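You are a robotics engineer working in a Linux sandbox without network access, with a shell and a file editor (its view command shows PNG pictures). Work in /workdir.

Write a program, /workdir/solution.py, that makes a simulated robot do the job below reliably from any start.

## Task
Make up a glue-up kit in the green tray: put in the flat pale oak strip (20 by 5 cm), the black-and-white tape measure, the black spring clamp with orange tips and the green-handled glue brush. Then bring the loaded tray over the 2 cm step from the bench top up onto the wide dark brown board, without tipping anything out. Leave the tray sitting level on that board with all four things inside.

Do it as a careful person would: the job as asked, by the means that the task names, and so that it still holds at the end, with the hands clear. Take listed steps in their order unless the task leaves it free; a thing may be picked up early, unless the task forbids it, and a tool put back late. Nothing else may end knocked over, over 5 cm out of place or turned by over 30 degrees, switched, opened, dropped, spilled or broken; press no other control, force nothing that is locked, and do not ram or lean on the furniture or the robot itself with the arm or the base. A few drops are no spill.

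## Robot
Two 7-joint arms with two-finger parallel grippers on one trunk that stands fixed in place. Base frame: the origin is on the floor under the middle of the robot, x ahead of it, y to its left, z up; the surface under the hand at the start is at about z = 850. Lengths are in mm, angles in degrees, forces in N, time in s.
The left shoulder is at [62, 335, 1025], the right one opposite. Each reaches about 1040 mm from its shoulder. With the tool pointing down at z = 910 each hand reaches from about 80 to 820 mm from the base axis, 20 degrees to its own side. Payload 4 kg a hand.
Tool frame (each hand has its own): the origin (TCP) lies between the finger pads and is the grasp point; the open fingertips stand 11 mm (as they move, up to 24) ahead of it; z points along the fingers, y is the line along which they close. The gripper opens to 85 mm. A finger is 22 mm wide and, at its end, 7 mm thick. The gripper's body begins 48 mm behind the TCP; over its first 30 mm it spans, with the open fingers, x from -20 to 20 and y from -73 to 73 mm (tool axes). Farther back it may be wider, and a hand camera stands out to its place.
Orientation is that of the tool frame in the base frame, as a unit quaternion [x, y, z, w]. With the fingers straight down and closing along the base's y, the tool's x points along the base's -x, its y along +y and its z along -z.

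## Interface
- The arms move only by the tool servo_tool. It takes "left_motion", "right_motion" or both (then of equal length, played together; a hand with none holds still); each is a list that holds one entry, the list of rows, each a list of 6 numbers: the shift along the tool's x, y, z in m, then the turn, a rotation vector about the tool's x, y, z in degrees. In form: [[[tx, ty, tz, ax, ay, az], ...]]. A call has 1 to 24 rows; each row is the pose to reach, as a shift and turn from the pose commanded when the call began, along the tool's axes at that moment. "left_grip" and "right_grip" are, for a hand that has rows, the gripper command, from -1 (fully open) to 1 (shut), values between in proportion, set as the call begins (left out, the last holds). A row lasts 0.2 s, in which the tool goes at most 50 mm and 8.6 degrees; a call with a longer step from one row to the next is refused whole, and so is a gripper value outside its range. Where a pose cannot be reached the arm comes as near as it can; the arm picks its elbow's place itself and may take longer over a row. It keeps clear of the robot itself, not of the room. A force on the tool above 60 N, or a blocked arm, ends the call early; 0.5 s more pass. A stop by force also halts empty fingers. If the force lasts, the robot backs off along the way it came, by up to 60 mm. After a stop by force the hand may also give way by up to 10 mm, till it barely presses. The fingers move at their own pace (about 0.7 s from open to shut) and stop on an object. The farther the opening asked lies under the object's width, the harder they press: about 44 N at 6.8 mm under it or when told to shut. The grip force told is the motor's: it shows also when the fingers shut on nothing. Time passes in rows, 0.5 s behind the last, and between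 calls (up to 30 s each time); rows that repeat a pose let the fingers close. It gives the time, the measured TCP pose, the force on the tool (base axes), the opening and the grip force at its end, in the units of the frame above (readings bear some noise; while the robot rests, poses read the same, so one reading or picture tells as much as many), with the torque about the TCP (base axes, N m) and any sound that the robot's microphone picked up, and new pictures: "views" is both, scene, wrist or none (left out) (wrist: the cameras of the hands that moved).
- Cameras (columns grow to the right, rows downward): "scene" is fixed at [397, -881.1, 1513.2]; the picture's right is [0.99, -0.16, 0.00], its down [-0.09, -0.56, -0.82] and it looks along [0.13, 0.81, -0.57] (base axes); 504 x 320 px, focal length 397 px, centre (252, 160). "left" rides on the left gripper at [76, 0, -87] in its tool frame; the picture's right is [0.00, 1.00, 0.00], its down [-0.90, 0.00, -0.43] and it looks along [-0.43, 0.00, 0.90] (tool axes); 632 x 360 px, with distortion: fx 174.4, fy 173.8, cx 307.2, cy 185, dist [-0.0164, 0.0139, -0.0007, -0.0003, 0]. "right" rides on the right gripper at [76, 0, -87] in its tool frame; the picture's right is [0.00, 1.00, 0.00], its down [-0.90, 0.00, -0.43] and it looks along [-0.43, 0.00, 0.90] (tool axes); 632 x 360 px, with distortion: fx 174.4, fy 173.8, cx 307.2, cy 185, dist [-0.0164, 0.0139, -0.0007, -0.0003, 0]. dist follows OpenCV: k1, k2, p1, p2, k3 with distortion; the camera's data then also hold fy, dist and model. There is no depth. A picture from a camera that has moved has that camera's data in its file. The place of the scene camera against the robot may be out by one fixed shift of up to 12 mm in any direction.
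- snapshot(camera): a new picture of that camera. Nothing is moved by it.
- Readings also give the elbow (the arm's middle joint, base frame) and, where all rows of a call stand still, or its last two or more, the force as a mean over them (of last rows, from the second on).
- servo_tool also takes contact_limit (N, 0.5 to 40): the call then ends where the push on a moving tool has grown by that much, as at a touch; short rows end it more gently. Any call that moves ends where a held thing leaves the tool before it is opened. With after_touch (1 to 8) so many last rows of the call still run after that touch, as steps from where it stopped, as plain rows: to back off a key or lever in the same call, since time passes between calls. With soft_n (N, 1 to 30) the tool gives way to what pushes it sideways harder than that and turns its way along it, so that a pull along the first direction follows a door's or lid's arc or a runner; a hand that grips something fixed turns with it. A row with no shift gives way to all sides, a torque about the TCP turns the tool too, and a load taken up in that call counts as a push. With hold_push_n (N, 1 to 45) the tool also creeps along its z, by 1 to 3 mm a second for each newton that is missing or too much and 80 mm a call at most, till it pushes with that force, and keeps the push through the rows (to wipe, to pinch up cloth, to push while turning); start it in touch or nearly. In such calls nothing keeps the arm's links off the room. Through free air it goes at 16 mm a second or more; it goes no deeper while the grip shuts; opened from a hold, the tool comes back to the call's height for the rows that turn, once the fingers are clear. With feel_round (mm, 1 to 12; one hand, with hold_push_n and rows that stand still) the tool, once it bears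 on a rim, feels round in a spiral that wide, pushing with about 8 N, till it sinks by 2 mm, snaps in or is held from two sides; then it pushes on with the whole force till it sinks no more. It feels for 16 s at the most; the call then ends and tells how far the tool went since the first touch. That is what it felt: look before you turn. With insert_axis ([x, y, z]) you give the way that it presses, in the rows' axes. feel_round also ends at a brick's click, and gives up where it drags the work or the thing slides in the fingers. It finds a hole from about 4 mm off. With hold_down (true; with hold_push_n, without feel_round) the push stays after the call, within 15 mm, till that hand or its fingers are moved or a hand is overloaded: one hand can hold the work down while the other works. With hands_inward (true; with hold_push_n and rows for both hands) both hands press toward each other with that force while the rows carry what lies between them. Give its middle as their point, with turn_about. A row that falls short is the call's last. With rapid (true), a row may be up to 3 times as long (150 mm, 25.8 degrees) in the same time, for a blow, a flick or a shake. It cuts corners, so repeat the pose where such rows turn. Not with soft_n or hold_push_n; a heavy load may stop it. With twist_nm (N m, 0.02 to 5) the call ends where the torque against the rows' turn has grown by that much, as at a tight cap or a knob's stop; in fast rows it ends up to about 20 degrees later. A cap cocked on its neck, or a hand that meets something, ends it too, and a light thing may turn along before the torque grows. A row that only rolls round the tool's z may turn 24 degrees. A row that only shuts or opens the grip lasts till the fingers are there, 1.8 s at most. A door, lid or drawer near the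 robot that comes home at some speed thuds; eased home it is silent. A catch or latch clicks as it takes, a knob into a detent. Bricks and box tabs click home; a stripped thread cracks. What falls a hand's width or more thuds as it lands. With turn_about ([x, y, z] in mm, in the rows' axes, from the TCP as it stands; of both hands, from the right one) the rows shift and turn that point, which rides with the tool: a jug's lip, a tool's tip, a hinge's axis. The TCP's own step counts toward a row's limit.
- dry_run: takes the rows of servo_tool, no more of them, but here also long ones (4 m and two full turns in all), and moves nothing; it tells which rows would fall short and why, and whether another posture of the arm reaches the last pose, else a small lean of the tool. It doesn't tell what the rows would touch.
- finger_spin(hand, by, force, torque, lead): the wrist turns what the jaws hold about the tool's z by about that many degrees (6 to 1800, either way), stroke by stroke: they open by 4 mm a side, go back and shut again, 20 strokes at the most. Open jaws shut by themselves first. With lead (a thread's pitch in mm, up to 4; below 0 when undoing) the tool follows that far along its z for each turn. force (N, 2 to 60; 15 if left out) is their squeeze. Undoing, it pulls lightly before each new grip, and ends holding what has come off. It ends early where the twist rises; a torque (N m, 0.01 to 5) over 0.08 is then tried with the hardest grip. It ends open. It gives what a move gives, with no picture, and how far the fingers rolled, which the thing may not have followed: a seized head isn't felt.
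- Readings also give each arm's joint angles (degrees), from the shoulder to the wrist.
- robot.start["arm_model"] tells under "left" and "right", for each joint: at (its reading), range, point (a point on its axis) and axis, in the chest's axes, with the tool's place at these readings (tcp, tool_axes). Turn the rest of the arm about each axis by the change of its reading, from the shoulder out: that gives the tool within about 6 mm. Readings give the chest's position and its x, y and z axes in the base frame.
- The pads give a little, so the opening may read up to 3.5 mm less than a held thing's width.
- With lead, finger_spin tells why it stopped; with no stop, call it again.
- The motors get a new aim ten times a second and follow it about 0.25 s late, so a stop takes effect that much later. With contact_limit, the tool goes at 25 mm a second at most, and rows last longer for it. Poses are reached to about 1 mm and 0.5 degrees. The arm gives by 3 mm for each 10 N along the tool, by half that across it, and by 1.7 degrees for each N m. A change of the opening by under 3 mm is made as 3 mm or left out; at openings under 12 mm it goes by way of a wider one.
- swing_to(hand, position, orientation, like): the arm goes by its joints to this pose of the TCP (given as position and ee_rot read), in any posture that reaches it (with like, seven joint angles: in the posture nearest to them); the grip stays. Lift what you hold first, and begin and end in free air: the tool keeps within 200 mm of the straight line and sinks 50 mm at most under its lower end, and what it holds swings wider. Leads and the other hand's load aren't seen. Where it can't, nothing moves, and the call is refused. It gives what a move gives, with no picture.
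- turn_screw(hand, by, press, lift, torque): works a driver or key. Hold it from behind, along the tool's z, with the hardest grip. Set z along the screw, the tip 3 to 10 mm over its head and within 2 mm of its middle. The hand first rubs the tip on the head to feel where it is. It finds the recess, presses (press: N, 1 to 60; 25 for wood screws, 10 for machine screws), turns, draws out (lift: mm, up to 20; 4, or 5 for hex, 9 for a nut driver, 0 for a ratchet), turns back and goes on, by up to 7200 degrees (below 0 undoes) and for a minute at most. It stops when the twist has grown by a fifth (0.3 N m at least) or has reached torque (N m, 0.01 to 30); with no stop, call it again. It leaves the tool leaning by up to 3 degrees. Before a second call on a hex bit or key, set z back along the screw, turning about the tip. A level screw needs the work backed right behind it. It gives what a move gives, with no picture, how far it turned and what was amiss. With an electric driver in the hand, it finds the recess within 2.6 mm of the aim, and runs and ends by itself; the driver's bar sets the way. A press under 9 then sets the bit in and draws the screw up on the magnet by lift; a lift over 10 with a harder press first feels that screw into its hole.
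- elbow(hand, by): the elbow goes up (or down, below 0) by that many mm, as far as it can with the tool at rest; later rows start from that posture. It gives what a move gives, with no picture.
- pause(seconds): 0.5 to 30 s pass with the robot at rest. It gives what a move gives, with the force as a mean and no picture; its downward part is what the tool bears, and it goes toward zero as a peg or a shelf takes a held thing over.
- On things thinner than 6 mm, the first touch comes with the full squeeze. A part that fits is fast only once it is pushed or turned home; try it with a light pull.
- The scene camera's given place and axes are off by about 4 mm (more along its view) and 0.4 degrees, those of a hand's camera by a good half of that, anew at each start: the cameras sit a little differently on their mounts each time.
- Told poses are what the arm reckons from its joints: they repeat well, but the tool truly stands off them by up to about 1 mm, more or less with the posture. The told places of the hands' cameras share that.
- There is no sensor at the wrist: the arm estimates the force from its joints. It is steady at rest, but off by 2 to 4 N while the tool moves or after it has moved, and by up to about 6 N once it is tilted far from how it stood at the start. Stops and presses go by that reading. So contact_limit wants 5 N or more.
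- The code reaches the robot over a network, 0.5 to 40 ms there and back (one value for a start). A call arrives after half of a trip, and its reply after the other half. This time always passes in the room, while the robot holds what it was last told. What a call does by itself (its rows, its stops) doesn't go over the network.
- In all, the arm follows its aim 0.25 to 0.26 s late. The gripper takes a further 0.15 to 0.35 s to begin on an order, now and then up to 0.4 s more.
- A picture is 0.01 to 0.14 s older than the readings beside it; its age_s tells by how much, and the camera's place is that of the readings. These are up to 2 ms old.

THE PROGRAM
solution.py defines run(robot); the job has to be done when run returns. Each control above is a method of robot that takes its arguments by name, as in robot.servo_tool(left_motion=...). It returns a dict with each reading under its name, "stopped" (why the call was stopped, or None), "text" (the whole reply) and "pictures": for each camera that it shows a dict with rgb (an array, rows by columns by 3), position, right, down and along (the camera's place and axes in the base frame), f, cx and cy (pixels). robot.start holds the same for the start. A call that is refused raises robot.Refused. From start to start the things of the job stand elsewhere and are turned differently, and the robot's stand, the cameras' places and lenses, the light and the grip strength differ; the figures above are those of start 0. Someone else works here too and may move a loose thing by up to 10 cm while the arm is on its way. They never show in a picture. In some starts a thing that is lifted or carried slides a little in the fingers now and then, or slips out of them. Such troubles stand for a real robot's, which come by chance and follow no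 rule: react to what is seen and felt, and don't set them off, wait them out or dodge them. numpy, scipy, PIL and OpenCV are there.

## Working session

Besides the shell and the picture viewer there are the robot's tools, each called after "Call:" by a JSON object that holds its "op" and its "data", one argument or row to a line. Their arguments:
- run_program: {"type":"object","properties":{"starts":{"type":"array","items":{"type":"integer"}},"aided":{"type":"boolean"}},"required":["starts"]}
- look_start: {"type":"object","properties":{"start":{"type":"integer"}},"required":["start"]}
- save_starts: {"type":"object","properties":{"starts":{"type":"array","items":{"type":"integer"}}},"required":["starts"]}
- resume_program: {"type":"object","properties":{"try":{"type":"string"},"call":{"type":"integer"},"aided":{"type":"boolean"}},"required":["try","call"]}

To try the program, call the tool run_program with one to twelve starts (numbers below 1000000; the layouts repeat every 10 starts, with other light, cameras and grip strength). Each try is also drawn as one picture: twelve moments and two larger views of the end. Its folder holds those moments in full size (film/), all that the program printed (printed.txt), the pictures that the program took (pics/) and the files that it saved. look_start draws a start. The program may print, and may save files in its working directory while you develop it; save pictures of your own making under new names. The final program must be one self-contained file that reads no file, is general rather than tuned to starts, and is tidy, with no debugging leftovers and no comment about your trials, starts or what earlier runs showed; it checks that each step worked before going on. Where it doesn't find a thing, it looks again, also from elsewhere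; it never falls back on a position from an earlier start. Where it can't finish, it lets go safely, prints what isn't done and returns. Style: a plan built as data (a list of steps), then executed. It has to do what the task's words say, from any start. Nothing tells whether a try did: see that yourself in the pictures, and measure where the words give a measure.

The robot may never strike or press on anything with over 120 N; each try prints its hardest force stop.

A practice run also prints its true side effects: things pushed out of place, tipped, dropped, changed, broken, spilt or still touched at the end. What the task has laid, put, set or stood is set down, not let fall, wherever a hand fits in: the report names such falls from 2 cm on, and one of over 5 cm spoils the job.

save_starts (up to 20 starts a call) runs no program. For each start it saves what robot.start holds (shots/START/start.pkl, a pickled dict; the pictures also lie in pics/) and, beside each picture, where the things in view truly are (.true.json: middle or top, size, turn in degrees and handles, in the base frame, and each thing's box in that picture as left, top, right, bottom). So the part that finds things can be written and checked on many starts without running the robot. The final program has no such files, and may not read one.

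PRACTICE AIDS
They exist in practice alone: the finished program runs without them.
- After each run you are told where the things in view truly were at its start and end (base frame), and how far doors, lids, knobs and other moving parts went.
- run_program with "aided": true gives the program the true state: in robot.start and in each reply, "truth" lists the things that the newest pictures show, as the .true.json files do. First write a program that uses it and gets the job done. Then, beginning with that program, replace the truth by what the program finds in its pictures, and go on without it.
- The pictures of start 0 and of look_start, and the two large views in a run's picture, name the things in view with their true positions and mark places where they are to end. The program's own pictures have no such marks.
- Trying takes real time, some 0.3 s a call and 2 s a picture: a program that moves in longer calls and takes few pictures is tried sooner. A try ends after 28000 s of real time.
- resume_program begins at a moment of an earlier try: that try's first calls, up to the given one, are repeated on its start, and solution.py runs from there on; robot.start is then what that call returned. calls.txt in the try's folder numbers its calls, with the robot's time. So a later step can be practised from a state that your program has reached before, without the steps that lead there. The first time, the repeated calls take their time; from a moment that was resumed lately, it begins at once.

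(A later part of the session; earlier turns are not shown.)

```bash
cd /workdir && cat dev/p3_find.py
```

```text
# ---------------------------------------------------------------- the things

@dataclasses.dataclass
class Hold:
    """A way to take hold: the jaws close across a line through `middle`, the fingertips at its height."""
    middle: tuple
    width: float
    play: float = 0     # how far along the line the grip may lie
    bearing: float = 0
    cost: float = 0
    roll: float = 0     # the thing is carried turned about the line by this much, to make up for its sag


@dataclasses.dataclass(eq=False)
class Shape:
    """A thing as it lies: how it looks, the room it takes up and the ways to take hold of it."""
    parts: list             # (colour, corners of a convex part in the thing's frame)
    least: float            # the share of its outline that the pictures must bear out
    solids: list = None     # its convex pieces, where these differ from the parts
    holds: tuple = ()
    period: float = 180     # it looks the same after this turn
    marks: tuple = ()       # (colour, its usual share of the thing's area at the least)
    by_edges: bool = False  # fitted by any edges rather than by those of its colour
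    cell: float = 3         # the pitch of the search for it
    turns: tuple = (0,)     # turns to try where its plan tells little

    def __post_init__(self):
        self.solids = self.solids or [corners for _, corners in self.parts]
        self.corners = np.vstack(self.solids)
        self.radius = np.hypot(*self.corners[:, :2].T).max()
        self.height = self.corners[:, 2].max()
        self.sole = np.vstack([plan_points(solid) for solid in self.solids])


def plan_points(corners):
    """Points that cover a convex piece's plan, at z = 0."""
    ring = cv2.convexHull(np.float32(corners[:, :2]))[:, 0]
    ring = np.pad(np.vstack([ring, ring[:1]]), ((0, 0), (0, 2)))
    edge, coarse = (subdivide(ring, pitch, 1)[:, :3] for pitch in (8, 24))
    return np.vstack([edge, *(edge.mean(0) + share * (coarse - edge.mean(0)) for share in (0.25, 0.6))])


def bar(a, b, half, z):
    """A level bar from a to b."""
    a, b = np.array(a, float), np.array(b, float)
    side = half * np.array([a[1] - b[1], b[0] - a[0]]) / np.linalg.norm(b - a)
    return np.array([[*(end + s * side), h] for end in (a, b) for s in (1, -1) for h in z])


def tray_shape():
    (u, v), floor = TRAY_INSIDE + 1.5, box((-119, 119), (-79, 79), (0, TRAY_FLOOR))
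    ring = [(u, v), (-u, v), (-u, -v), (u, -v)]
    walls = [bar(a, b, 1.5, (0, TRAY_RIM)) for a, b in zip(ring, ring[1:] + ring[:1])]
    holds = [Hold((0, side * v, z), 3, 42, cost=cost, roll=-4.5 * side)
             for side in (1, -1) for z, cost in ((14, 0), (20, 12))]
    return Shape([("green", box((-119.5, 119.5), (-79.5, 79.5), (0, TRAY_RIM)))], 0.33, [floor] + walls, holds,
                 marks=(("green", 0.55),), cell=6)


def cup_shape():
    pencils = [("pencil", np.vstack([box((r - 3, r + 3), (-3, 3), (z,)) for r, z in ends]) @ spin(2, bearing))
               for bearing in range(0, 360, 60) for ends in (((24, 60), (31, 95)), ((31, 95), (39, 130)))]
    return Shape(pencils, 0.12, [np.float32([53, 0, 158]) @ spin(2, np.arange(0, 360, 20))], period=60)


def clamp_shape():
    arm = [("orange", bar((-76, 38.5), (-32, 34.5), 5, (3, 20))),
           ("grey", bar((-34, 27), (-5, 21.5), 6, (5, 18))),
           ("grey", bar((-5, 21.5), (46, 19), 6.5, (5, 18))),
           ("grey", bar((46, 19), (62, 12), 5, (6, 17)))]
    jaws = ("orange", box((54, 75), (-7.5, 7.5), (4, 19)))
    parts = arm + [(colour, corners * [1, -1, 1]) for colour, corners in arm] + [jaws]
    return Shape(parts, 0.17, holds=[Hold((19, 0, 6), 57, 6)], period=360)


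def tape_shapes():
    """The tape measure standing, and lying on its side."""
    profile = [(-33, 0), (33, 0)] + [(33.5 * math.cos(a), 33.5 + 33.5 * math.sin(a)) for a in np.linspace(0, np.pi, 9)]
    marks = (("black", 0.15), ("white", 0.05))
    return [Shape([("grey", np.array([(u, v, z) for u, z in profile for v in (-16, 16)]))], 0.26,
                  holds=[Hold((0, 0, 24), 32), Hold((0, 0, 24), 67, bearing=90, cost=25)], marks=marks,
                  turns=range(0, 180, 30)),
            Shape([("grey", np.array([(u, v - 33.5, z) for u, v in profile for z in (1, 32)]))], 0.26,
                  holds=[Hold((0, 0, 8), 67, bearing=bearing) for bearing in (0, 90)], period=360, marks=marks,
                  turns=range(0, 360, 40))]


def brush_shape():
    parts = [("green", box((-30, 97), (-7, 7), (2, 11))), ("grey", box((-60, -31), (-7, 7), (2, 11)))]
    return Shape(parts, 0.26, [box((-96, 97), (-8, 8), (0, 12))], [Hold((-5, 0, 2.5), 16, 42)], period=360)


def plank_shape(colour, size, least, **more):
    u, v, z = size[0] / 2, size[1] / 2, size[2]
    faces = [(colour, box((-u, u), (-v, v), heights)) for heights in ((0, z), (z,))]
    return Shape(faces, least, [faces[0][1]], marks=((colour, 0.35),), by_edges=True, **more)


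# Each thing has one shape for each way it can lie.
SHAPES = {
    "board": [plank_shape("brown", (420, 140, 22), 0.35, cell=6)],
    "tray": [tray_shape()],
    "cup": [cup_shape()],
    "strip": [plank_shape("oak", (200, 50, 18), 0.33, holds=[Hold((0, 0, 3), 50, 30)])],
    "tape": tape_shapes(),
    "clamp": [clamp_shape()],
    "brush": [brush_shape()],
}


# ---------------------------------------------------------------- finding things

SLIDES = flat_places(range(-2, 3), range(-2, 3), 0, range(-2, 3))
LEANS = combinations(*[(-1, 0, 1)] * 6)


@dataclasses.dataclass(eq=False)
class Sighting:
    shape: Shape
    place: np.ndarray
    quality: float = 0      # the share of its outline that the pictures bear out
    seen: float = 0         # how many whole outlines were in view

    def cover(self):
        """The room that it takes up, even if it hangs a little lower."""
        return from_thing(self.place, np.vstack([self.shape.corners, raised(self.shape.corners, -12)]))


def fused(views, colour, points, process=None):
    """The views' weighted verdict on this colour at a lattice of points."""
    total = weights = 0
    for view in views:
        weight, image = view.weight(colour, points), sample(view.colour(colour), view.pixels(points))
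        if process:
            weight, image = weight[..., None], process(image)
        total, weights = total + weight * image, weights + weight
    return total / (weights + 0.01)


def edges(image):
    """An image's edges as two layers, the cosine and sine of twice their bearing; faint ones count less."""
    dy, dx = np.gradient(np.atleast_3d(cv2.GaussianBlur(np.float32(image), (0, 0), 0.6)), axis=(0, 1))
    xx, yy, xy = (dx * dx).sum(-1), (dy * dy).sum(-1), (dx * dy).sum(-1)
    return np.stack([xx - yy, 2 * xy], -1) / (xx + yy + 0.04 ** 2)[..., None]


def footprint(corners, origin, cell, size):
    mask = np.zeros(size, np.uint8)
    hull = cv2.convexHull(np.round((corners[:, :2] - origin) / cell * 16).astype(np.int32))
    return cv2.fillConvexPoly(mask, hull, 1, shift=4)


def disc(cells):
    return cv2.getStructuringElement(cv2.MORPH_ELLIPSE, (2 * cells + 1, 2 * cells + 1))


def bench_area(views):
    """The bench top's extent: x from, x to, y from, y to."""
    points = ground(WORK_AREA, 5, BENCH)
    top = cv2.morphologyEx(np.uint8(fused(views, "bench", points) > 0.5), cv2.MORPH_OPEN, disc(5))
    _, labels, stats, _ = cv2.connectedComponentsWithStats(top)
    top = labels == 1 + stats[1:, cv2.CC_STAT_AREA].argmax()
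    x, y = (line[share > 0.08 * share.max()]
            for line, share in ((points[0, :, 0], top.sum(0)), (points[:, 0, 1], top.sum(1))))
    return np.array([x[0], x[-1], y[0], y[-1]], float)


def likely_places(shape, views, area, z, count):
    """Slides the shape's plan over the bench, at every turn, and gives the best matches."""
    cell, half = shape.cell, int(shape.radius / shape.cell) + 6
    if min(area[1] - area[0], area[3] - area[2]) < 10:
        return []
    wide = np.add(area, np.array([-1, 1, -1, 1]) * half * cell)
    layers = {}
    for colour, corners in shape.parts:
        layers.setdefault((colour, corners[:, 2].mean().round()), []).append(corners)
    maps = {key: fused(views, key[0], ground(wide, cell, z + key[1])) for key in layers}
    marks = [fused(views, colour, ground(wide, cell, z + shape.height / 2)) / share for colour, share in shape.marks]
    if shape.by_edges:
        lines = fused(views, "any", ground(wide, cell, z + shape.height), edges)
    yaws = np.arange(0, shape.period, 4 if shape.by_edges else 6 if shape.radius > 60 else 15)
    scores = []
    for yaw in yaws:
        score = 0
        for key, parts in layers.items():
            inside = np.max([footprint(c @ spin(2, -yaw), -half * cell, cell, (2 * half + 1,) * 2) for c in parts], 0)
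            ring = cv2.dilate(inside, disc(4)) - cv2.dilate(inside, disc(1))
            kernel = np.float32(inside / inside.sum() - 0.8 * ring / ring.sum())
            score = score + cv2.matchTemplate(maps[key], kernel, cv2.TM_CCORR) / len(layers)
        if shape.by_edges:
            kernel = edges(inside / 8)
            score = score + 2 * cv2.matchTemplate(lines, kernel / np.linalg.norm(kernel, axis=-1).sum(), cv2.TM_CCORR)
        for mark in marks:
            score = score * np.minimum(cv2.matchTemplate(mark, np.float32(inside / inside.sum()), cv2.TM_CCORR), 1)
        scores.append(score)
    best, turn = np.max(scores, 0), np.argmax(scores, 0)
    places = []
    for _ in range(count):
        row, column = np.unravel_index(best.argmax(), best.shape)
        places.append(flat(area[0] + column * cell, area[2] + row * cell, z, yaws[turn[row, column]]))
        cv2.circle(best, (int(column), int(row)), 8, -9, -1)
    return places


def outline(view, corners, place):
    """Points of a part's outline in this view (thing's frame), their outward normals and weights."""
    pixels = view.pixels(from_thing(place, corners))
    ring = cv2.convexHull(pixels, returnPoints=False)[:, 0]
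    points, normals, lengths = [], [], []
    for a, b in zip(ring, np.roll(ring, -1)):
        edge, length = pixels[b] - pixels[a], np.linalg.norm(corners[b] - corners[a])
        count = int(min(length / 8, 14)) + 1
        normal = np.array([edge[1], -edge[0]]) / (np.linalg.norm(edge) + 1e-6)
        points.extend(np.linspace(corners[a], corners[b], 2 * count + 1)[1::2])
        normals.extend([normal * np.sign(normal @ (pixels[a] - pixels.mean(0)))] * count)
        lengths.extend([min(length / count, 8)] * count)
    return np.array(points), np.array(normals), np.array(lengths)


def agreement(shape, views, place, trials, blur):
    """For each trial place, the share of the outline that the views bear out; and how much is in view."""
    total, weights, seen = collections.Counter(), collections.Counter(), 0
    for view in views:
        shown, whole = 0, 1e-6
        for colour, corners in shape.parts:
            points, normals, lengths = outline(view, corners, place)
            weight = lengths * view.weight(colour, from_thing(place, points))
            whole, shown = whole + lengths.sum(), shown + lengths[weight > 0].sum()
            if not weight.any():
                continue
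            pixels, across = view.pixels(from_thing(trials, points)), 1.5 * blur * normals
            image = view.colour("any" if shape.by_edges else colour, blur)
            step = sample(image, pixels - across) - sample(image, pixels + across)
            if shape.by_edges:
                along = across[:, ::-1] * [1, -1]
                drift = np.linalg.norm(sample(image, pixels - along) - sample(image, pixels + along), axis=-1)
                step = np.linalg.norm(step, axis=-1)
                step = (step - drift) / (step + drift + 0.08)
            total[colour] = total[colour] + step @ weight
            weights[colour] += weight.sum()
        seen += shown / whole
    shares = sum((total[colour] / math.sqrt(weights[colour]) for colour in total), np.zeros(len(trials)))
    return shares / (sum(map(math.sqrt, weights.values())) + 1e-6), seen


def fit(shape, views, place, stages=(4, 4, 1.3, 0.5), steps=SLIDES):
    """Moves the shape from a rough place, in ever finer steps, till its outline suits the views."""
    scale = np.append([1, 1, 1], 57 / np.array([shape.radius, shape.radius, max(shape.corners[:, 1].max(), 25)]))
    for step in stages:
        trials = place + steps * step * scale
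        share, seen = agreement(shape, views, place, trials, 1.6 if step > 2 else 1.0)
        best = np.argmax(share - 1e-3 * step * np.abs(steps).sum(1))
        place = trials[best]
    sighting = Sighting(shape, place, share[best], seen)
    for colour, usual in shape.marks:
        sighting.quality *= min(colour_share(sighting, views, colour) / usual, 1)
    return sighting


def colour_share(sighting, views, colour):
    """The share of the thing's area in the pictures that has this colour."""
    total, weights = 0, 1e-6
    corners = from_thing(sighting.place, sighting.shape.corners)
    for view in views:
        inside = footprint(view.pixels(corners), 0, 1, view.clear.shape) * view.mask(colour)
        total, weights = total + (inside * view.colour(colour)).sum(), weights + inside.sum()
    return total / weights


def best_first(sightings):
    return sorted(sightings, key=lambda sighting: -sighting.quality)


def level_sightings(shape, views, area, z):
    """Sightings of a shape that lies level at z, with its middle in this area."""
    found = []
    for place in likely_places(shape, views, area, z, 3):
        turned = best_first(fit(shape, views, place + flat(0, 0, 0, turn), (4,)) for turn in shape.turns)
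        found.append(fit(shape, views, turned[0].place))
    return found


def leaning_sightings(shape, views, area):
    """Sightings of a shape that lies on or against other things in this area."""
    rough = [fit(shape, views, place + [0, 0, 0, 0, *lean], (4,))
             for z in BENCH + np.arange(4, 60, 12) for place in likely_places(shape, views, area, z, 3)
             for lean in ((0, 0), (12, 0), (-12, 0), (0, 25), (0, -25))]
    better = [fit(shape, views, sighting.place, (5, 3, 3), LEANS) for sighting in best_first(rough)[:10]]
    found = [fit(shape, views, sighting.place, (3, 1.5, 1.5, 1.5, 0.7), LEANS) for sighting in best_first(better)[:4]]
    return [sighting for sighting in found if from_thing(sighting.place, shape.corners)[:, 2].min() > BENCH - 6
            and (math.hypot(*sighting.place[4:]) > 7 or sighting.place[2] > BENCH + 12)]


def around(place, radius):
    return np.repeat(place[:2], 2) + np.array([-1, 1, -1, 1]) * radius


def inset(area, points):
    """How far these points or poses lie inside the area's edges."""
    return np.minimum(points[..., :2] - area[::2], area[1::2] - points[..., :2]).min(-1)


def overlap(a, b):
    return np.where([True, False, True, False], np.maximum(a, b), np.minimum(a, b))


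def over(thing, support):
    """Whether a thing's middle lies within the other's plan."""
    return bool((np.abs(relative(support.place, thing.place)[:2]) < support.shape.corners.max(0)[:2]).all())
```

```bash
cd /workdir && cat dev/p4_plan.py
```

```text
# ---------------------------------------------------------------- free space, grips and routes

MAP_CELL = 2.0
MAP_ORIGIN = np.array(WORK_AREA[::2], float)
MAP_SIZE = ground(WORK_AREA, MAP_CELL, BENCH).shape[:2]


def on_map(corners):
    return footprint(corners, MAP_ORIGIN, MAP_CELL, MAP_SIZE)


def clutter_heights(views, things, bench):
    """A height map of the wall and of whatever lies on the bench besides the known things."""
    heights = np.full(MAP_SIZE, BENCH, np.float32)
    known = [on_map(from_thing(thing.place, thing.shape.corners)) for name, thing in things.items() if name != "strip"]
    solid = on_map(box(bench[:2] + [45, 0], bench[2:] + [45, -45], [0])) & ~cv2.dilate(np.max(known, 0), disc(8))
    solid &= fused([view for view in views if view.on_hand], "clutter", ground(WORK_AREA, MAP_CELL, BENCH + 14)) > 0.62
    for top in range(30, 160, 20):
        solid = cv2.morphologyEx(solid, cv2.MORPH_OPEN, disc(1))
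        heights[solid > 0] = BENCH + top
        solid = cv2.dilate(solid, disc(2))
        for view in views:
            pixels = view.pixels(ground(WORK_AREA, MAP_CELL, BENCH + top + 8))
            solid &= (sample(view.colour("clutter", 1.0), pixels) > 0.25) | (sample(view.on_bench, pixels) < 1)
    heights[:, int((bench[1] - MAP_ORIGIN[0]) / MAP_CELL):] = BENCH + 900
    return heights


class Obstacles:
    """Everything on the bench as a height map, with the free room round it at each height."""

    def __init__(self, clutter, things):
        self.heights = clutter.copy()
        for thing in things:
            for solid in thing.shape.solids:
                corners = from_thing(thing.place, solid)
                self.heights = np.maximum(self.heights, on_map(corners) * np.float32(corners[:, 2].max()))
        self.tops = np.unique(self.heights)
        layers = [np.uint8(self.heights >= top) for top in (*self.tops, np.inf)]
        self.room = MAP_CELL * np.array([
            np.minimum(cv2.distanceTransform(1 - solid, cv2.DIST_L2, 5), 99)
            - np.minimum(cv2.distanceTransform(solid, cv2.DIST_L2, 5), 99) for solid in layers], np.float32)

    @staticmethod
    def _cells(points):
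        cells = np.rint((points[..., :2] - MAP_ORIGIN) / MAP_CELL).astype(int)
        return np.clip(cells[..., 1], 0, MAP_SIZE[0] - 1), np.clip(cells[..., 0], 0, MAP_SIZE[1] - 1)

    def height(self, points):
        return self.heights[self._cells(points)]

    def clearance(self, points):
        """The least sideways room of each cloud of points; below 0 where it is inside something."""
        return self.room[(np.searchsorted(self.tops, points[..., 2]), *self._cells(points))].min(-1)

    def tool_clearance(self, poses, points):
        """The same for one cloud in the tool frame at each of these poses, a few at a time to spare memory."""
        parts = np.array_split(poses.reshape(-1, 6), poses.size // 200 + 1)
        return np.concatenate([self.clearance(from_tool(part, points)) for part in parts]).reshape(poses.shape[:-1])


def cramped(room, wanted, least):
    """The cost of having less room than wanted; endless under the least."""
    return np.where(room < least, np.inf, 20 * (np.maximum(wanted - room, 0) / wanted) ** 2)


def hand_room(obstacles, poses, openings):
    room = np.zeros(len(poses))
    for opening in np.unique(openings):
        these = openings == opening
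        room[these] = obstacles.tool_clearance(poses[these], hand_points(opening))
    return room


@dataclasses.dataclass
class Arm:
    shoulder: np.ndarray
    misses: list    # poses at which it has failed

    def cost(self, poses, *on_the_way):
        """The cost of working at these poses, which grows near the arm's limits and near its misses."""
        margin = np.min([reach_margin(self.shoulder, pose) for pose in (poses, *on_the_way)], 0)
        return 0.6 * cramped(margin, 16, 0) + sum(15 * ramp(apart(poses, miss), 40, 0) for miss in self.misses)


def grip_pose(spot, heading, tilt, width):
    """The hand pose that has the pads' ends over spot, their lowest corner at its height."""
    tip, lean = fingertip(width), math.radians(tilt)
    back = (tip - 8) * math.sin(lean)
    rise = tip * math.cos(lean) + 11 * abs(math.sin(lean))
    return compose(flat(*spot, heading), np.array([-back, 0, rise, 0, tilt, 0]))


GRIP = np.dtype([("pose", float, 6), ("carry", float, 6), ("width", float), ("opening", float), ("cost", float)])
DETOUR = 0.05       # the cost of carrying a thing by a millimetre
TILTS = {0: 0, -15: 3, -25: 6, -35: 10, -45: 16, 15: 4, 25: 9, 35: 16}      # tilt: its cost


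@functools.lru_cache(None)
def grips_of(shape):
    """All grips of a shape, with the hand's pose in its frame."""
    grips = []
    for hold in shape.holds:
        for offset in np.linspace(-hold.play, hold.play, 1 + 2 * min(int(hold.play / 6), 4)):
            spot = compose(flat(*hold.middle, hold.bearing), flat(offset, 0, 0))[:3]
            for flip, tilt, spare in itertools.product((0, 180), TILTS, (12, 22)):
                pose = grip_pose(spot, hold.bearing + flip, tilt, hold.width)
                carry = compose(np.array([*spot, 0, 0, hold.roll]), pose - flat(*spot))
                cost = hold.cost + TILTS[tilt] + 0.6 * abs(offset)
                grips.append((pose, carry, hold.width, min(hold.width + spare, 85), cost))
    return np.array(grips, GRIP)


def hover(place, level, grip):
    """The hand's pose with the thing lifted from this place to the carrying level."""
    return compose(raised(place, np.maximum(level - place[..., 2], 20)) * [1, 1, 1, 1, 0, 0], grip["carry"])


def grip_costs(place, grips, obstacles):
    """The cost of each grip on a thing at this place, as far as the room for the hand goes."""
    poses = compose(place, grips["pose"])
    room = np.minimum(*(hand_room(obstacles, pose, grips["opening"]) for pose in (poses, backed(poses, LOOK_BACK))))
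    return grips["cost"] + 1.5 * cramped(room, 10, -3)


def lift_costs(arm, places, grips, level):
    """What it costs the arm to come up to a thing, grip it and lift it."""
    poses = compose(places, grips["pose"])
    return arm.cost(poses, backed(poses, LOOK_BACK), hover(places, level, grips))


def pick_costs(arm, place, grips, level, obstacles, others):
    """The whole cost of each grip on a thing at this place; others are the obstacles less the thing itself."""
    jaws = combinations((-11, 0, 11), np.linspace(-0.5, 0.5, 31), [6]) * np.ones((len(grips), 1, 1))
    jaws[..., 1] *= grips["opening"][:, None]
    between_jaws = others.clearance(from_tool(compose(place, grips["pose"]), jaws))
    return grip_costs(place, grips, obstacles) + lift_costs(arm, place, grips, level) + cramped(between_jaws, 1, 0)


def best_pair(arm, grips, picks, goals, goal_costs, level, obstacles, bound=np.inf):
    """The cheapest way to set a thing down, as (cost, grip, goal); None where none is under the bound.
    Picks are the costs of the grips."""
    least = (picks[:, None] + goal_costs).ravel()
    order, best = np.argsort(least), None
    for start in range(0, len(order), 1000):
        pairs = order[start:start + 1000]
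        pairs = pairs[least[pairs] < bound]
        if not len(pairs):
            break
        grip, goal = grips[pairs // len(goals)], goals[pairs % len(goals)]
        poses = compose(goal, grip["pose"])
        cost = least[pairs] + arm.cost(poses, hover(goal, level, grip))
        open_ = cost < bound
        room = hand_room(obstacles, poses[open_], np.minimum(grip["width"][open_] + RELEASE, 85))
        cost[open_] += 1.5 * cramped(room, 8, 1)
        if cost.min() < bound:
            bound, best = cost.min(), (cost.min(), grip[cost.argmin()], goal[cost.argmin()])
    return best


def onward_costs(arm, places, grips, picks, goals, goal_costs, level, obstacles):
    """For each place, about what the move from there to the best goal would cost this arm."""
    costs = np.full(len(places), np.inf)
    for k in np.flatnonzero(grips["opening"] == grips["opening"].min()):
        best = best_pair(arm, grips[[k]], picks[[k]], goals, goal_costs, level, obstacles, costs.min() + 40)
        if best:
            cost, grip, goal = best
            costs = np.minimum(costs, cost + lift_costs(arm, places, grip, level) + DETOUR * apart(places, goal))
    return costs


def goals_in_tray(shape, tray, obstacles, aside):
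    """Places for a thing in the tray and their costs; aside is the tray's axis along which it should make room."""
    local = flat_places(range(-92, 93, 4), range(-56, 57, 4), 0, range(0, 360, 90))
    corners = from_thing(local, shape.corners)[..., :2]
    fits = (np.abs(corners) < TRAY_INSIDE - 2).all((1, 2))
    places, corners = compose(tray, local[fits]), corners[fits]
    sole = from_thing(places, shape.sole)
    places[:, 2] = obstacles.height(sole).max(1)
    sole[..., 2] = places[:, 2:3] + 1
    borne = np.mean([(obstacles.height(sole + shift) > sole[..., 2] - 3).mean(1)
                     for shift in combinations((-6, 6), (-6, 6), [0])], 0)
    room, depth = obstacles.clearance(sole), tray[2] + TRAY_RIM - places[:, 2]
    costs = (cramped(room, 10, 1) + 0.2 * cramped(room, 20, 1) + 60 * (1 - borne)
             + 10 * cramped(depth, 20, 6) - 0.4 * depth)
    if aside is not None:
        costs -= 0.6 * np.maximum(corners[..., aside].min(1), -corners[..., aside].max(1))
    return places, costs


def goals_on_board(shape, board, obstacles):
    """Places for the tray on the board, the middle and the board's own direction costing least."""
    turns = np.add.outer((0, 180), range(-24, 25, 8)).flat
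    local = flat_places(range(-75, 76, 15), (-10, 0, 10), board.shape.height, turns)
    places = compose(board.place, local)
    room = obstacles.clearance(from_thing(raised(places, 1), shape.sole))
    return places, np.abs(local[:, :2]) @ [0.3, 0.6] + np.abs(wrap(local[:, 3], 180)) + cramped(room, 20, 2)


def goals_on_bench(shape, bench, obstacles):
    """Free places on the bench, clear of its edges, and their costs."""
    edge = shape.radius + 15
    places = flat_places(np.arange(bench[0] + edge, 760, 40), np.arange(bench[2] + edge, bench[3] - edge, 40),
                         BENCH, range(0, 360, 30))
    sole = from_thing(raised(places, 1), shape.sole)
    costs = 1.5 * cramped(obstacles.clearance(sole), 50, 14) + 0.5 * cramped(inset(bench, sole).min(-1), 80, 0)
    return places[costs < np.inf], costs[costs < np.inf]


def route(shoulder, start, end, bulk, obstacles, sag, bench):
    """A short, low way over the bench that keeps the bulk (tool frame) clear even if it sags; or None."""
    def room(poses):
        return obstacles.tool_clearance(raised(poses, -sag), bulk)

    def costs(ways):
        poses = np.linspace(ways[:, :-1], ways[:, 1:], 10, axis=2).reshape(len(ways), -1, 6)
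        high, outside = poses[..., 2] - max(start[2], end[2]), 90 - inset(bench, poses)
        rate = (1 + 3 * cramped(room(poses), 35, -np.inf) + cramped(reach_margin(shoulder, poses), 8, -np.inf)
                + (np.maximum(high, 0) + np.maximum(outside, 0)) / 20)
        return (np.linalg.norm(np.diff(poses, axis=1), axis=-1) * (rate[:, 1:] + rate[:, :-1])).sum(1)

    def passable(way, wanted):
        """Only close to an end of the way may there be less room than wanted, and then as little as there."""
        poses, ends = subdivide(way, 15, 5), way[[0, -1]]
        near_ends = (room(ends) - 3 + 0.2 * apart(poses[:, None], ends)).min(1)
        return (reach_margin(shoulder, poses).min() > min(reach_margin(shoulder, ends).min(), 0) - 2
                and (room(poses) > np.minimum(near_ends, wanted)).all())

    turn = wrap(end[3] - start[3])
    straight = np.array([np.linspace(start, [*end[:3], start[3] + by, *end[4:]], 5)
                         for by in (turn, turn - math.copysign(360, turn))])
    for way in straight:
        if passable(way, 30):
            return way
    random, found = np.random.default_rng(0), []
    while len(found) < 2 or len(found) < 6 and not any(passable(way, 12) for way in found):
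        ways = straight
        for spread, count in [(1, 300)] + [(0.75 ** k, 90) for k in range(1, 10)]:
            trials = ways[np.arange(count) % len(ways)]
            noise = (random.normal(size=(count, 1, 4)) + random.normal(size=(count, 3, 4))) * [90, 70, 30, 35]
            trials[:, 1:-1, :4] += spread * noise
            trials[:, 1:-1, 2] = np.maximum(trials[:, 1:-1, 2], min(start[2], end[2]))
            ways = np.vstack([ways, trials])
            ways = ways[np.argsort(costs(ways))[:10]]
        found.append(ways[0])
    return next((found[k] for k in np.argsort(costs(np.array(found))) if passable(found[k], 6)), None)


def ready_pose(shoulder, pose):
    """A pose above this one, in free air and well within reach."""
    pulls = np.arange(-150, 400, 25.0)
    inward = (shoulder - pose[:3])[:2] / np.linalg.norm((shoulder - pose[:3])[:2])
    poses = np.tile([*pose[:2], max(pose[2], FREE_AIR), *pose[3:]], (len(pulls), 1))
    poses[:, :2] += pulls[:, None] * inward
    return poses[np.argmax(np.minimum(reach_margin(shoulder, poses), 12) - 0.01 * np.abs(pulls)
                           - 0.1 * np.maximum(poses[:, 0] - 750, 0))]
```

```bash
cd /workdir && sed -n 1,300p dev/p5_job.py
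```

```text
# ---------------------------------------------------------------- the robot

class Setback(Exception):
    """A step went otherwise than planned."""


class Rig:
    """The robot's controls, in terms of hand poses."""

    def __init__(self, robot):
        self.robot, self.readings = robot, dict(robot.start)
        chest = np.array(robot.start["chest position"])
        self.shoulders = {"left": chest + [60, 330, 0], "right": chest + [60, -330, 0]}
        self.offsets = {"scene": np.zeros(3)}       # camera: its true place less its told one, in its mount's axes

    def call(self, control, **arguments):
        try:
            reply = getattr(self.robot, control)(**arguments)
        except self.robot.Refused as refusal:
            raise Setback(f"{control} was refused: {refusal}") from refusal
        self.readings.update(reply)
        return reply

    def pose(self, hand):
        return hand_pose(self.readings, hand)

    def gap(self, hand):
        return self.readings[hand + "_finger_gap"]

    def view(self, camera):
        """A new picture. A hand camera's first one also serves to find its true place."""
        picture = dict(self.call("snapshot", camera=camera)["pictures"][camera])
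        bulk = robot_bulk(self.readings, self.shoulders)
        if camera not in self.offsets:
            self.offsets[camera] = mount_error(View(picture, bulk), self.pose(camera), min(self.gap(camera), 85))
        axes = tool_axes(self.pose(camera)) if camera in HANDS else np.eye(3)
        picture["position"] = picture["position"] + axes @ self.offsets[camera]
        return View(picture, bulk)

    def grip(self, hand, opening):
        self.call("servo_tool", **{hand + "_motion": [[[0.0] * 6] * 3],
                                   hand + "_grip": float(np.clip(1 - opening / 42.5, -1, 1))})

    def swing(self, hand, pose):
        """Goes through free air, into the posture that has the elbow up."""
        reply = self.call("swing_to", hand=hand, position=pose[:3].tolist(), like=posture(self.shoulders[hand], pose),
                          orientation=Rotation.from_matrix(tool_axes(pose)).as_quat().tolist())
        if reply["stopped"]:
            raise Setback(reply["stopped"])

    def move(self, hand, way, step=34, touch=None):
        """Follows the poses, step mm to a row. With touch (N), tells whether a touch ended the move."""
        way = np.array([self.pose(hand), *way], float)
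        way[:, 3] = np.unwrap(way[:, 3], period=360)
        poses = subdivide(way, step, step / 5)
        options = {"contact_limit": touch} if touch else {}
        for part in np.array_split(poses, math.ceil(len(poses) / 24)):
            here = self.pose(hand)
            axes = tool_axes(here)
            rows = np.hstack([(part[:, :3] - here[:3]) @ axes / 1000,
                              Rotation.from_matrix(axes.T @ tool_axes(part)).as_rotvec(degrees=True)])
            stopped = self.call("servo_tool", **{hand + "_motion": [rows.tolist()]}, **options)["stopped"]
            if stopped and touch and "force" in stopped:
                return True
            if stopped:
                raise Setback(stopped)
            if apart(self.pose(hand), part[-1]) > 14:
                raise Setback(f"the {hand} hand fell short")
        return False


# ---------------------------------------------------------------- the job

ITEMS = ("strip", "tape", "clamp", "brush")
# The tray's axis along which an item makes room for the others, and how far from the middle it has to keep.
ASIDE = {"strip": (1, 19), "tape": (0, 43)}
PARK = {"left": np.array([300, 560, 1130, 220, 0, 0.0]), "right": np.array([240, -590, 1130, 125, 0, 0.0])}
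STATIONS = ({"left": [(340, 280, 180), (660, 300, 180)], "right": [(370, -200, 180), (680, -230, 180)]},
            {"left": [(380, -130, 140), (660, -90, 150)], "right": [(380, 180, 220), (660, 130, 210)]},
            {"left": [(330, 120, 120), (600, 420, 270)], "right": [(600, -60, 230), (400, -380, 90)]})


@dataclasses.dataclass
class Move:
    """A thing's way from where it lies to a goal, with one grip of one hand."""
    name: str
    hand: str
    grip: np.void
    goal: np.ndarray
    final: bool     # the goal is where the thing is to end, not a stop on the way


class Job:
    def __init__(self, robot):
        self.rig = Rig(robot)
        self.things = {}        # name: its latest sighting
        self.bench = self.clutter = None
        self.surveyed = self.reviewed = False
        self.out = set(HANDS)   # the hands that are not parked
        self.held = None        # the move whose thing is in the hand
        self.fallen = set()     # things that have slipped from the hand and not been taken up again
        self.trying = None      # the hand, and its pose, with which a thing is about to be taken or set down
        self.misses = {hand: [] for hand in HANDS}      # such poses at which that has failed

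    # ---- what is known

    def known(self, *names):
        return all(name in self.things for name in names)

    def in_tray(self, name):
        if not self.known(name, "tray"):
            return False
        thing = self.things[name]
        place = relative(self.things["tray"].place, thing.place)
        return bool((np.abs(place[:2]) < TRAY_INSIDE).all() and place[2] < TRAY_RIM - 5
                    and (np.abs(from_thing(place, thing.shape.corners)[:, :2]) < TRAY_INSIDE + 14).all())

    def contents(self):
        return [name for name in ITEMS if self.in_tray(name)]

    def packed(self, name):
        return self.in_tray(name) and name not in self.fallen

    def on_board(self):
        if not self.known("board", "tray"):
            return False
        u, v, z, heading, *lean = relative(self.things["board"].place, self.things["tray"].place)
        return abs(u) < 95 and abs(v) < 20 and z > 15 and abs(wrap(heading, 180)) < 30 and math.hypot(*lean) < 3

    def inner_side(self, name):
        """How far an item keeps from the tray's middle, along the axis on which it makes room."""
        thing, axis = self.things[name], ASIDE[name][0]
        place = relative(self.things["tray"].place, thing.place)
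        return (from_thing(place, thing.shape.corners)[:, axis] * np.sign(place[axis])).min()

    def out_of_the_way(self, name):
        """Whether an item leaves room for the next ones, or these are in already."""
        return self.inner_side(name) > ASIDE[name][1] or self.contents()[-1] != name

    def held_place(self):
        return compose(self.rig.pose(self.held.hand), relative(self.held.grip["pose"], flat(0, 0, 0)))

    def with_load(self, name):
        return [name, *(self.contents() if name == "tray" else ())]

    def obstacles(self, without=None):
        gone = self.with_load(without)
        return Obstacles(self.clutter, [thing for name, thing in self.things.items() if name not in gone])

    def note(self, name, sighting):
        """Takes a thing's new place; what is in the tray goes with the tray."""
        if name == "tray":
            for item in self.contents():
                local = relative(self.things[name].place, self.things[item].place)
                self.things[item].place = compose(sighting.place, local)
        self.things[name] = sighting

    # ---- looking

    def supports(self, name):
        """What the thing may lie on besides the bench, the topmost first, each with its top's height."""
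        names = [] if name in ("board", "cup") else ["board"] if name == "tray" else ["strip", "tray", "board"]
        found = [(other, self.things[other]) for other in names if other != name and self.known(other)]
        return [(thing, thing.place[2] + (TRAY_FLOOR if other == "tray" else thing.shape.height))
                for other, thing in found if other != "strip" or other in self.contents()]

    def possible(self, name, sighting):
        """Whether an item could lie there, which it cannot where it would reach through the tray's wall."""
        if name not in ITEMS or not self.known("tray"):
            return True
        corners = from_thing(relative(self.things["tray"].place, sighting.place), sighting.shape.corners)
        beyond = (np.abs(corners[corners[:, 2] < TRAY_RIM - 8, :2]) - TRAY_INSIDE).max(1)
        return not (beyond > 10).any() or not (beyond < -8).any()

    def locate(self, name, views, nearby=False, leaning=False):
        """Looks for the thing, all over the bench or nearby its last place; tells whether it is found.
        The simplest explanation is preferred: that it has stayed, else that it lies level."""
        last, supports, found = self.things.get(name), self.supports(name), {}
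        near = overlap(self.bench, around(last.place, 140)) if last else None
        settled = nearby or name in ITEMS and self.packed(name)
        if name == "board" and self.known("board", "tray") and over(self.things["tray"], last):
            views = [view.without(self.things["tray"].cover()) for view in views]
        if last:
            found[fit(last.shape, views, last.place, (1.3, 0.5))] = 1.15
        for shape in SHAPES[name]:
            for support, z in [*supports, (None, BENCH)]:
                area = near if nearby else self.bench
                area = overlap(area, around(support.place, support.shape.radius)) if support else area
                found.update((sighting, 1) for sighting in level_sightings(shape, views, area, z)
                             if support is next((under for under, _ in supports if over(sighting, under)), None))
            if leaning and last:
                found.update(dict.fromkeys(leaning_sightings(shape, views, near), 0.87))

        def credible(sighting):
            away = settled and (sighting.shape is not last.shape or math.dist(sighting.place[:3], last.place[:3]) > 15)
            return (sighting.seen > 0.3 and sighting.quality > sighting.shape.least * (1.5 if away else 1)
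                    and self.possible(name, sighting))

        best = max(filter(credible, found), key=lambda sighting: sighting.quality * found[sighting], default=None)
        if best and last and abs(wrap(best.place[3] - last.place[3])) > 90 and best.shape.period == 180:
            best.place = compose(best.place, flat(0, 0, 0, 180))
        if best:
            self.note(name, best)
        return bool(best)

    def view(self, camera):
        view = self.rig.view(camera).confine(self.bench)
        if self.held:
            return view.without(Sighting(self.things[self.held.name].shape, self.held_place()).cover())
        return view

    def look(self, hand, needed, also=()):
        """Finds these things again from where the hand is; the needed ones have to be seen.
        Tells whether the hand's camera was of use: the scene camera alone only shows a big change."""
        views = [self.view(hand), self.view("scene")]
        for name in (*needed, *also):
            before = self.things[name]
            found = self.locate(name, views, nearby=True)
            if views[0].usable and not found and name in needed:
                raise Setback(f"the {name} is not to be seen")
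            if not views[0].usable and apart(self.things[name].place, before.place) < 20:
                self.note(name, before)
        return views[0].usable

    def survey(self):
        """Looks over the whole bench with all cameras, from further stations if anything is missing."""
        close, sought = [], [name for name in SHAPES if name != "cup" or not self.known(name)]
        for stations in STATIONS:
            for hand in sorted(HANDS, key=lambda hand: hand not in self.out):
                self.rise(hand)
                for x, y, heading in stations[hand]:
                    self.rig.swing(hand, np.array([x, y, FREE_AIR, heading, -25, 0]))
                    close.append(self.rig.view(hand))
                self.park(hand)
            scene = self.rig.view("scene")
            if not any(view.usable for view in (*close, scene)):
                raise Setback("no camera gives a picture of any use")
            self.bench = bench_area([*close, scene])
            views = [view.confine(self.bench) for view in (*close, scene)]
            if self.locate("tray", close):
                self.align(scene, self.things["tray"])
            missing = [name for name in sought if not self.locate(name, views, leaning=name in self.fallen)]
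            missing = [name for name in missing if not self.locate(name, views, leaning=True)]
            missing = [name for name in missing if name not in self.contents() or name in self.fallen]
            if not missing and (stations is not STATIONS[0] or all(view.usable for view in close)):
                break
        if set(missing) - {"cup", *self.contents()}:
            raise Setback("not found: " + ", ".join(missing))
        self.clutter = clutter_heights(views, self.things, self.bench)
        self.surveyed = True

    def align(self, scene, thing):
        """Makes the scene camera agree with the hands' cameras on a thing that they have found."""
        shifted = fit(thing.shape, [scene], thing.place, (5, 5, 5, 1.3, 0.5))
        if shifted.quality > thing.shape.least:
            shift = np.float32(thing.place - shifted.place)[:3]
            scene.eye, self.rig.offsets["scene"] = scene.eye + shift, self.rig.offsets["scene"] + shift

    # ---- getting about

    def rise(self, hand):
        """Brings the hand into free air, from where it may swing."""
        self.out.add(hand)
        if self.rig.pose(hand)[2] < FREE_AIR - 10:
            self.travel(hand, ready_pose(self.rig.shoulders[hand], self.rig.pose(hand)))

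    def park(self, hand):
        self.rise(hand)
        self.rig.swing(hand, PARK[hand])
        self.out.remove(hand)

    def park_all(self, but=None):
        for hand in sorted(self.out - {but}):
            self.park(hand)

    def travel(self, hand, pose):
        """Takes the hand, and what it holds, round everything on the bench to this pose."""
        bulk, step, sag, name = hand_points(round(min(self.rig.gap(hand), 85)), False), 34, 12, None
        if self.held:
            name, grip = self.held.name, self.held.grip["carry"]
            bulk = np.vstack([bulk, (self.things[name].shape.sole - grip[:3]) @ tool_axes(grip)])
            step, sag = (16, 18) if name == "tray" else (30, 28)
        way = route(self.rig.shoulders[hand], self.rig.pose(hand), pose, bulk, self.obstacles(name), sag, self.bench)
        if way is None:
            raise Setback(f"there is no free way for the {hand} hand")
        self.rig.move(hand, subdivide(way, 999, 90), step)
        if apart(self.rig.pose(hand), pose) > 1.5:
            self.rig.move(hand, [pose], step)

    def reach(self, hand, pose, opening):
        """Brings the empty hand, with this opening, to a pose over the bench."""
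        if self.out != {hand} or apart(self.rig.pose(hand), pose) > 160:
            self.park_all(but=hand)
            self.rise(hand)
            self.rig.swing(hand, ready_pose(self.rig.shoulders[hand], pose))
        self.rig.grip(hand, opening)
        self.travel(hand, pose)

    # ---- planning
```

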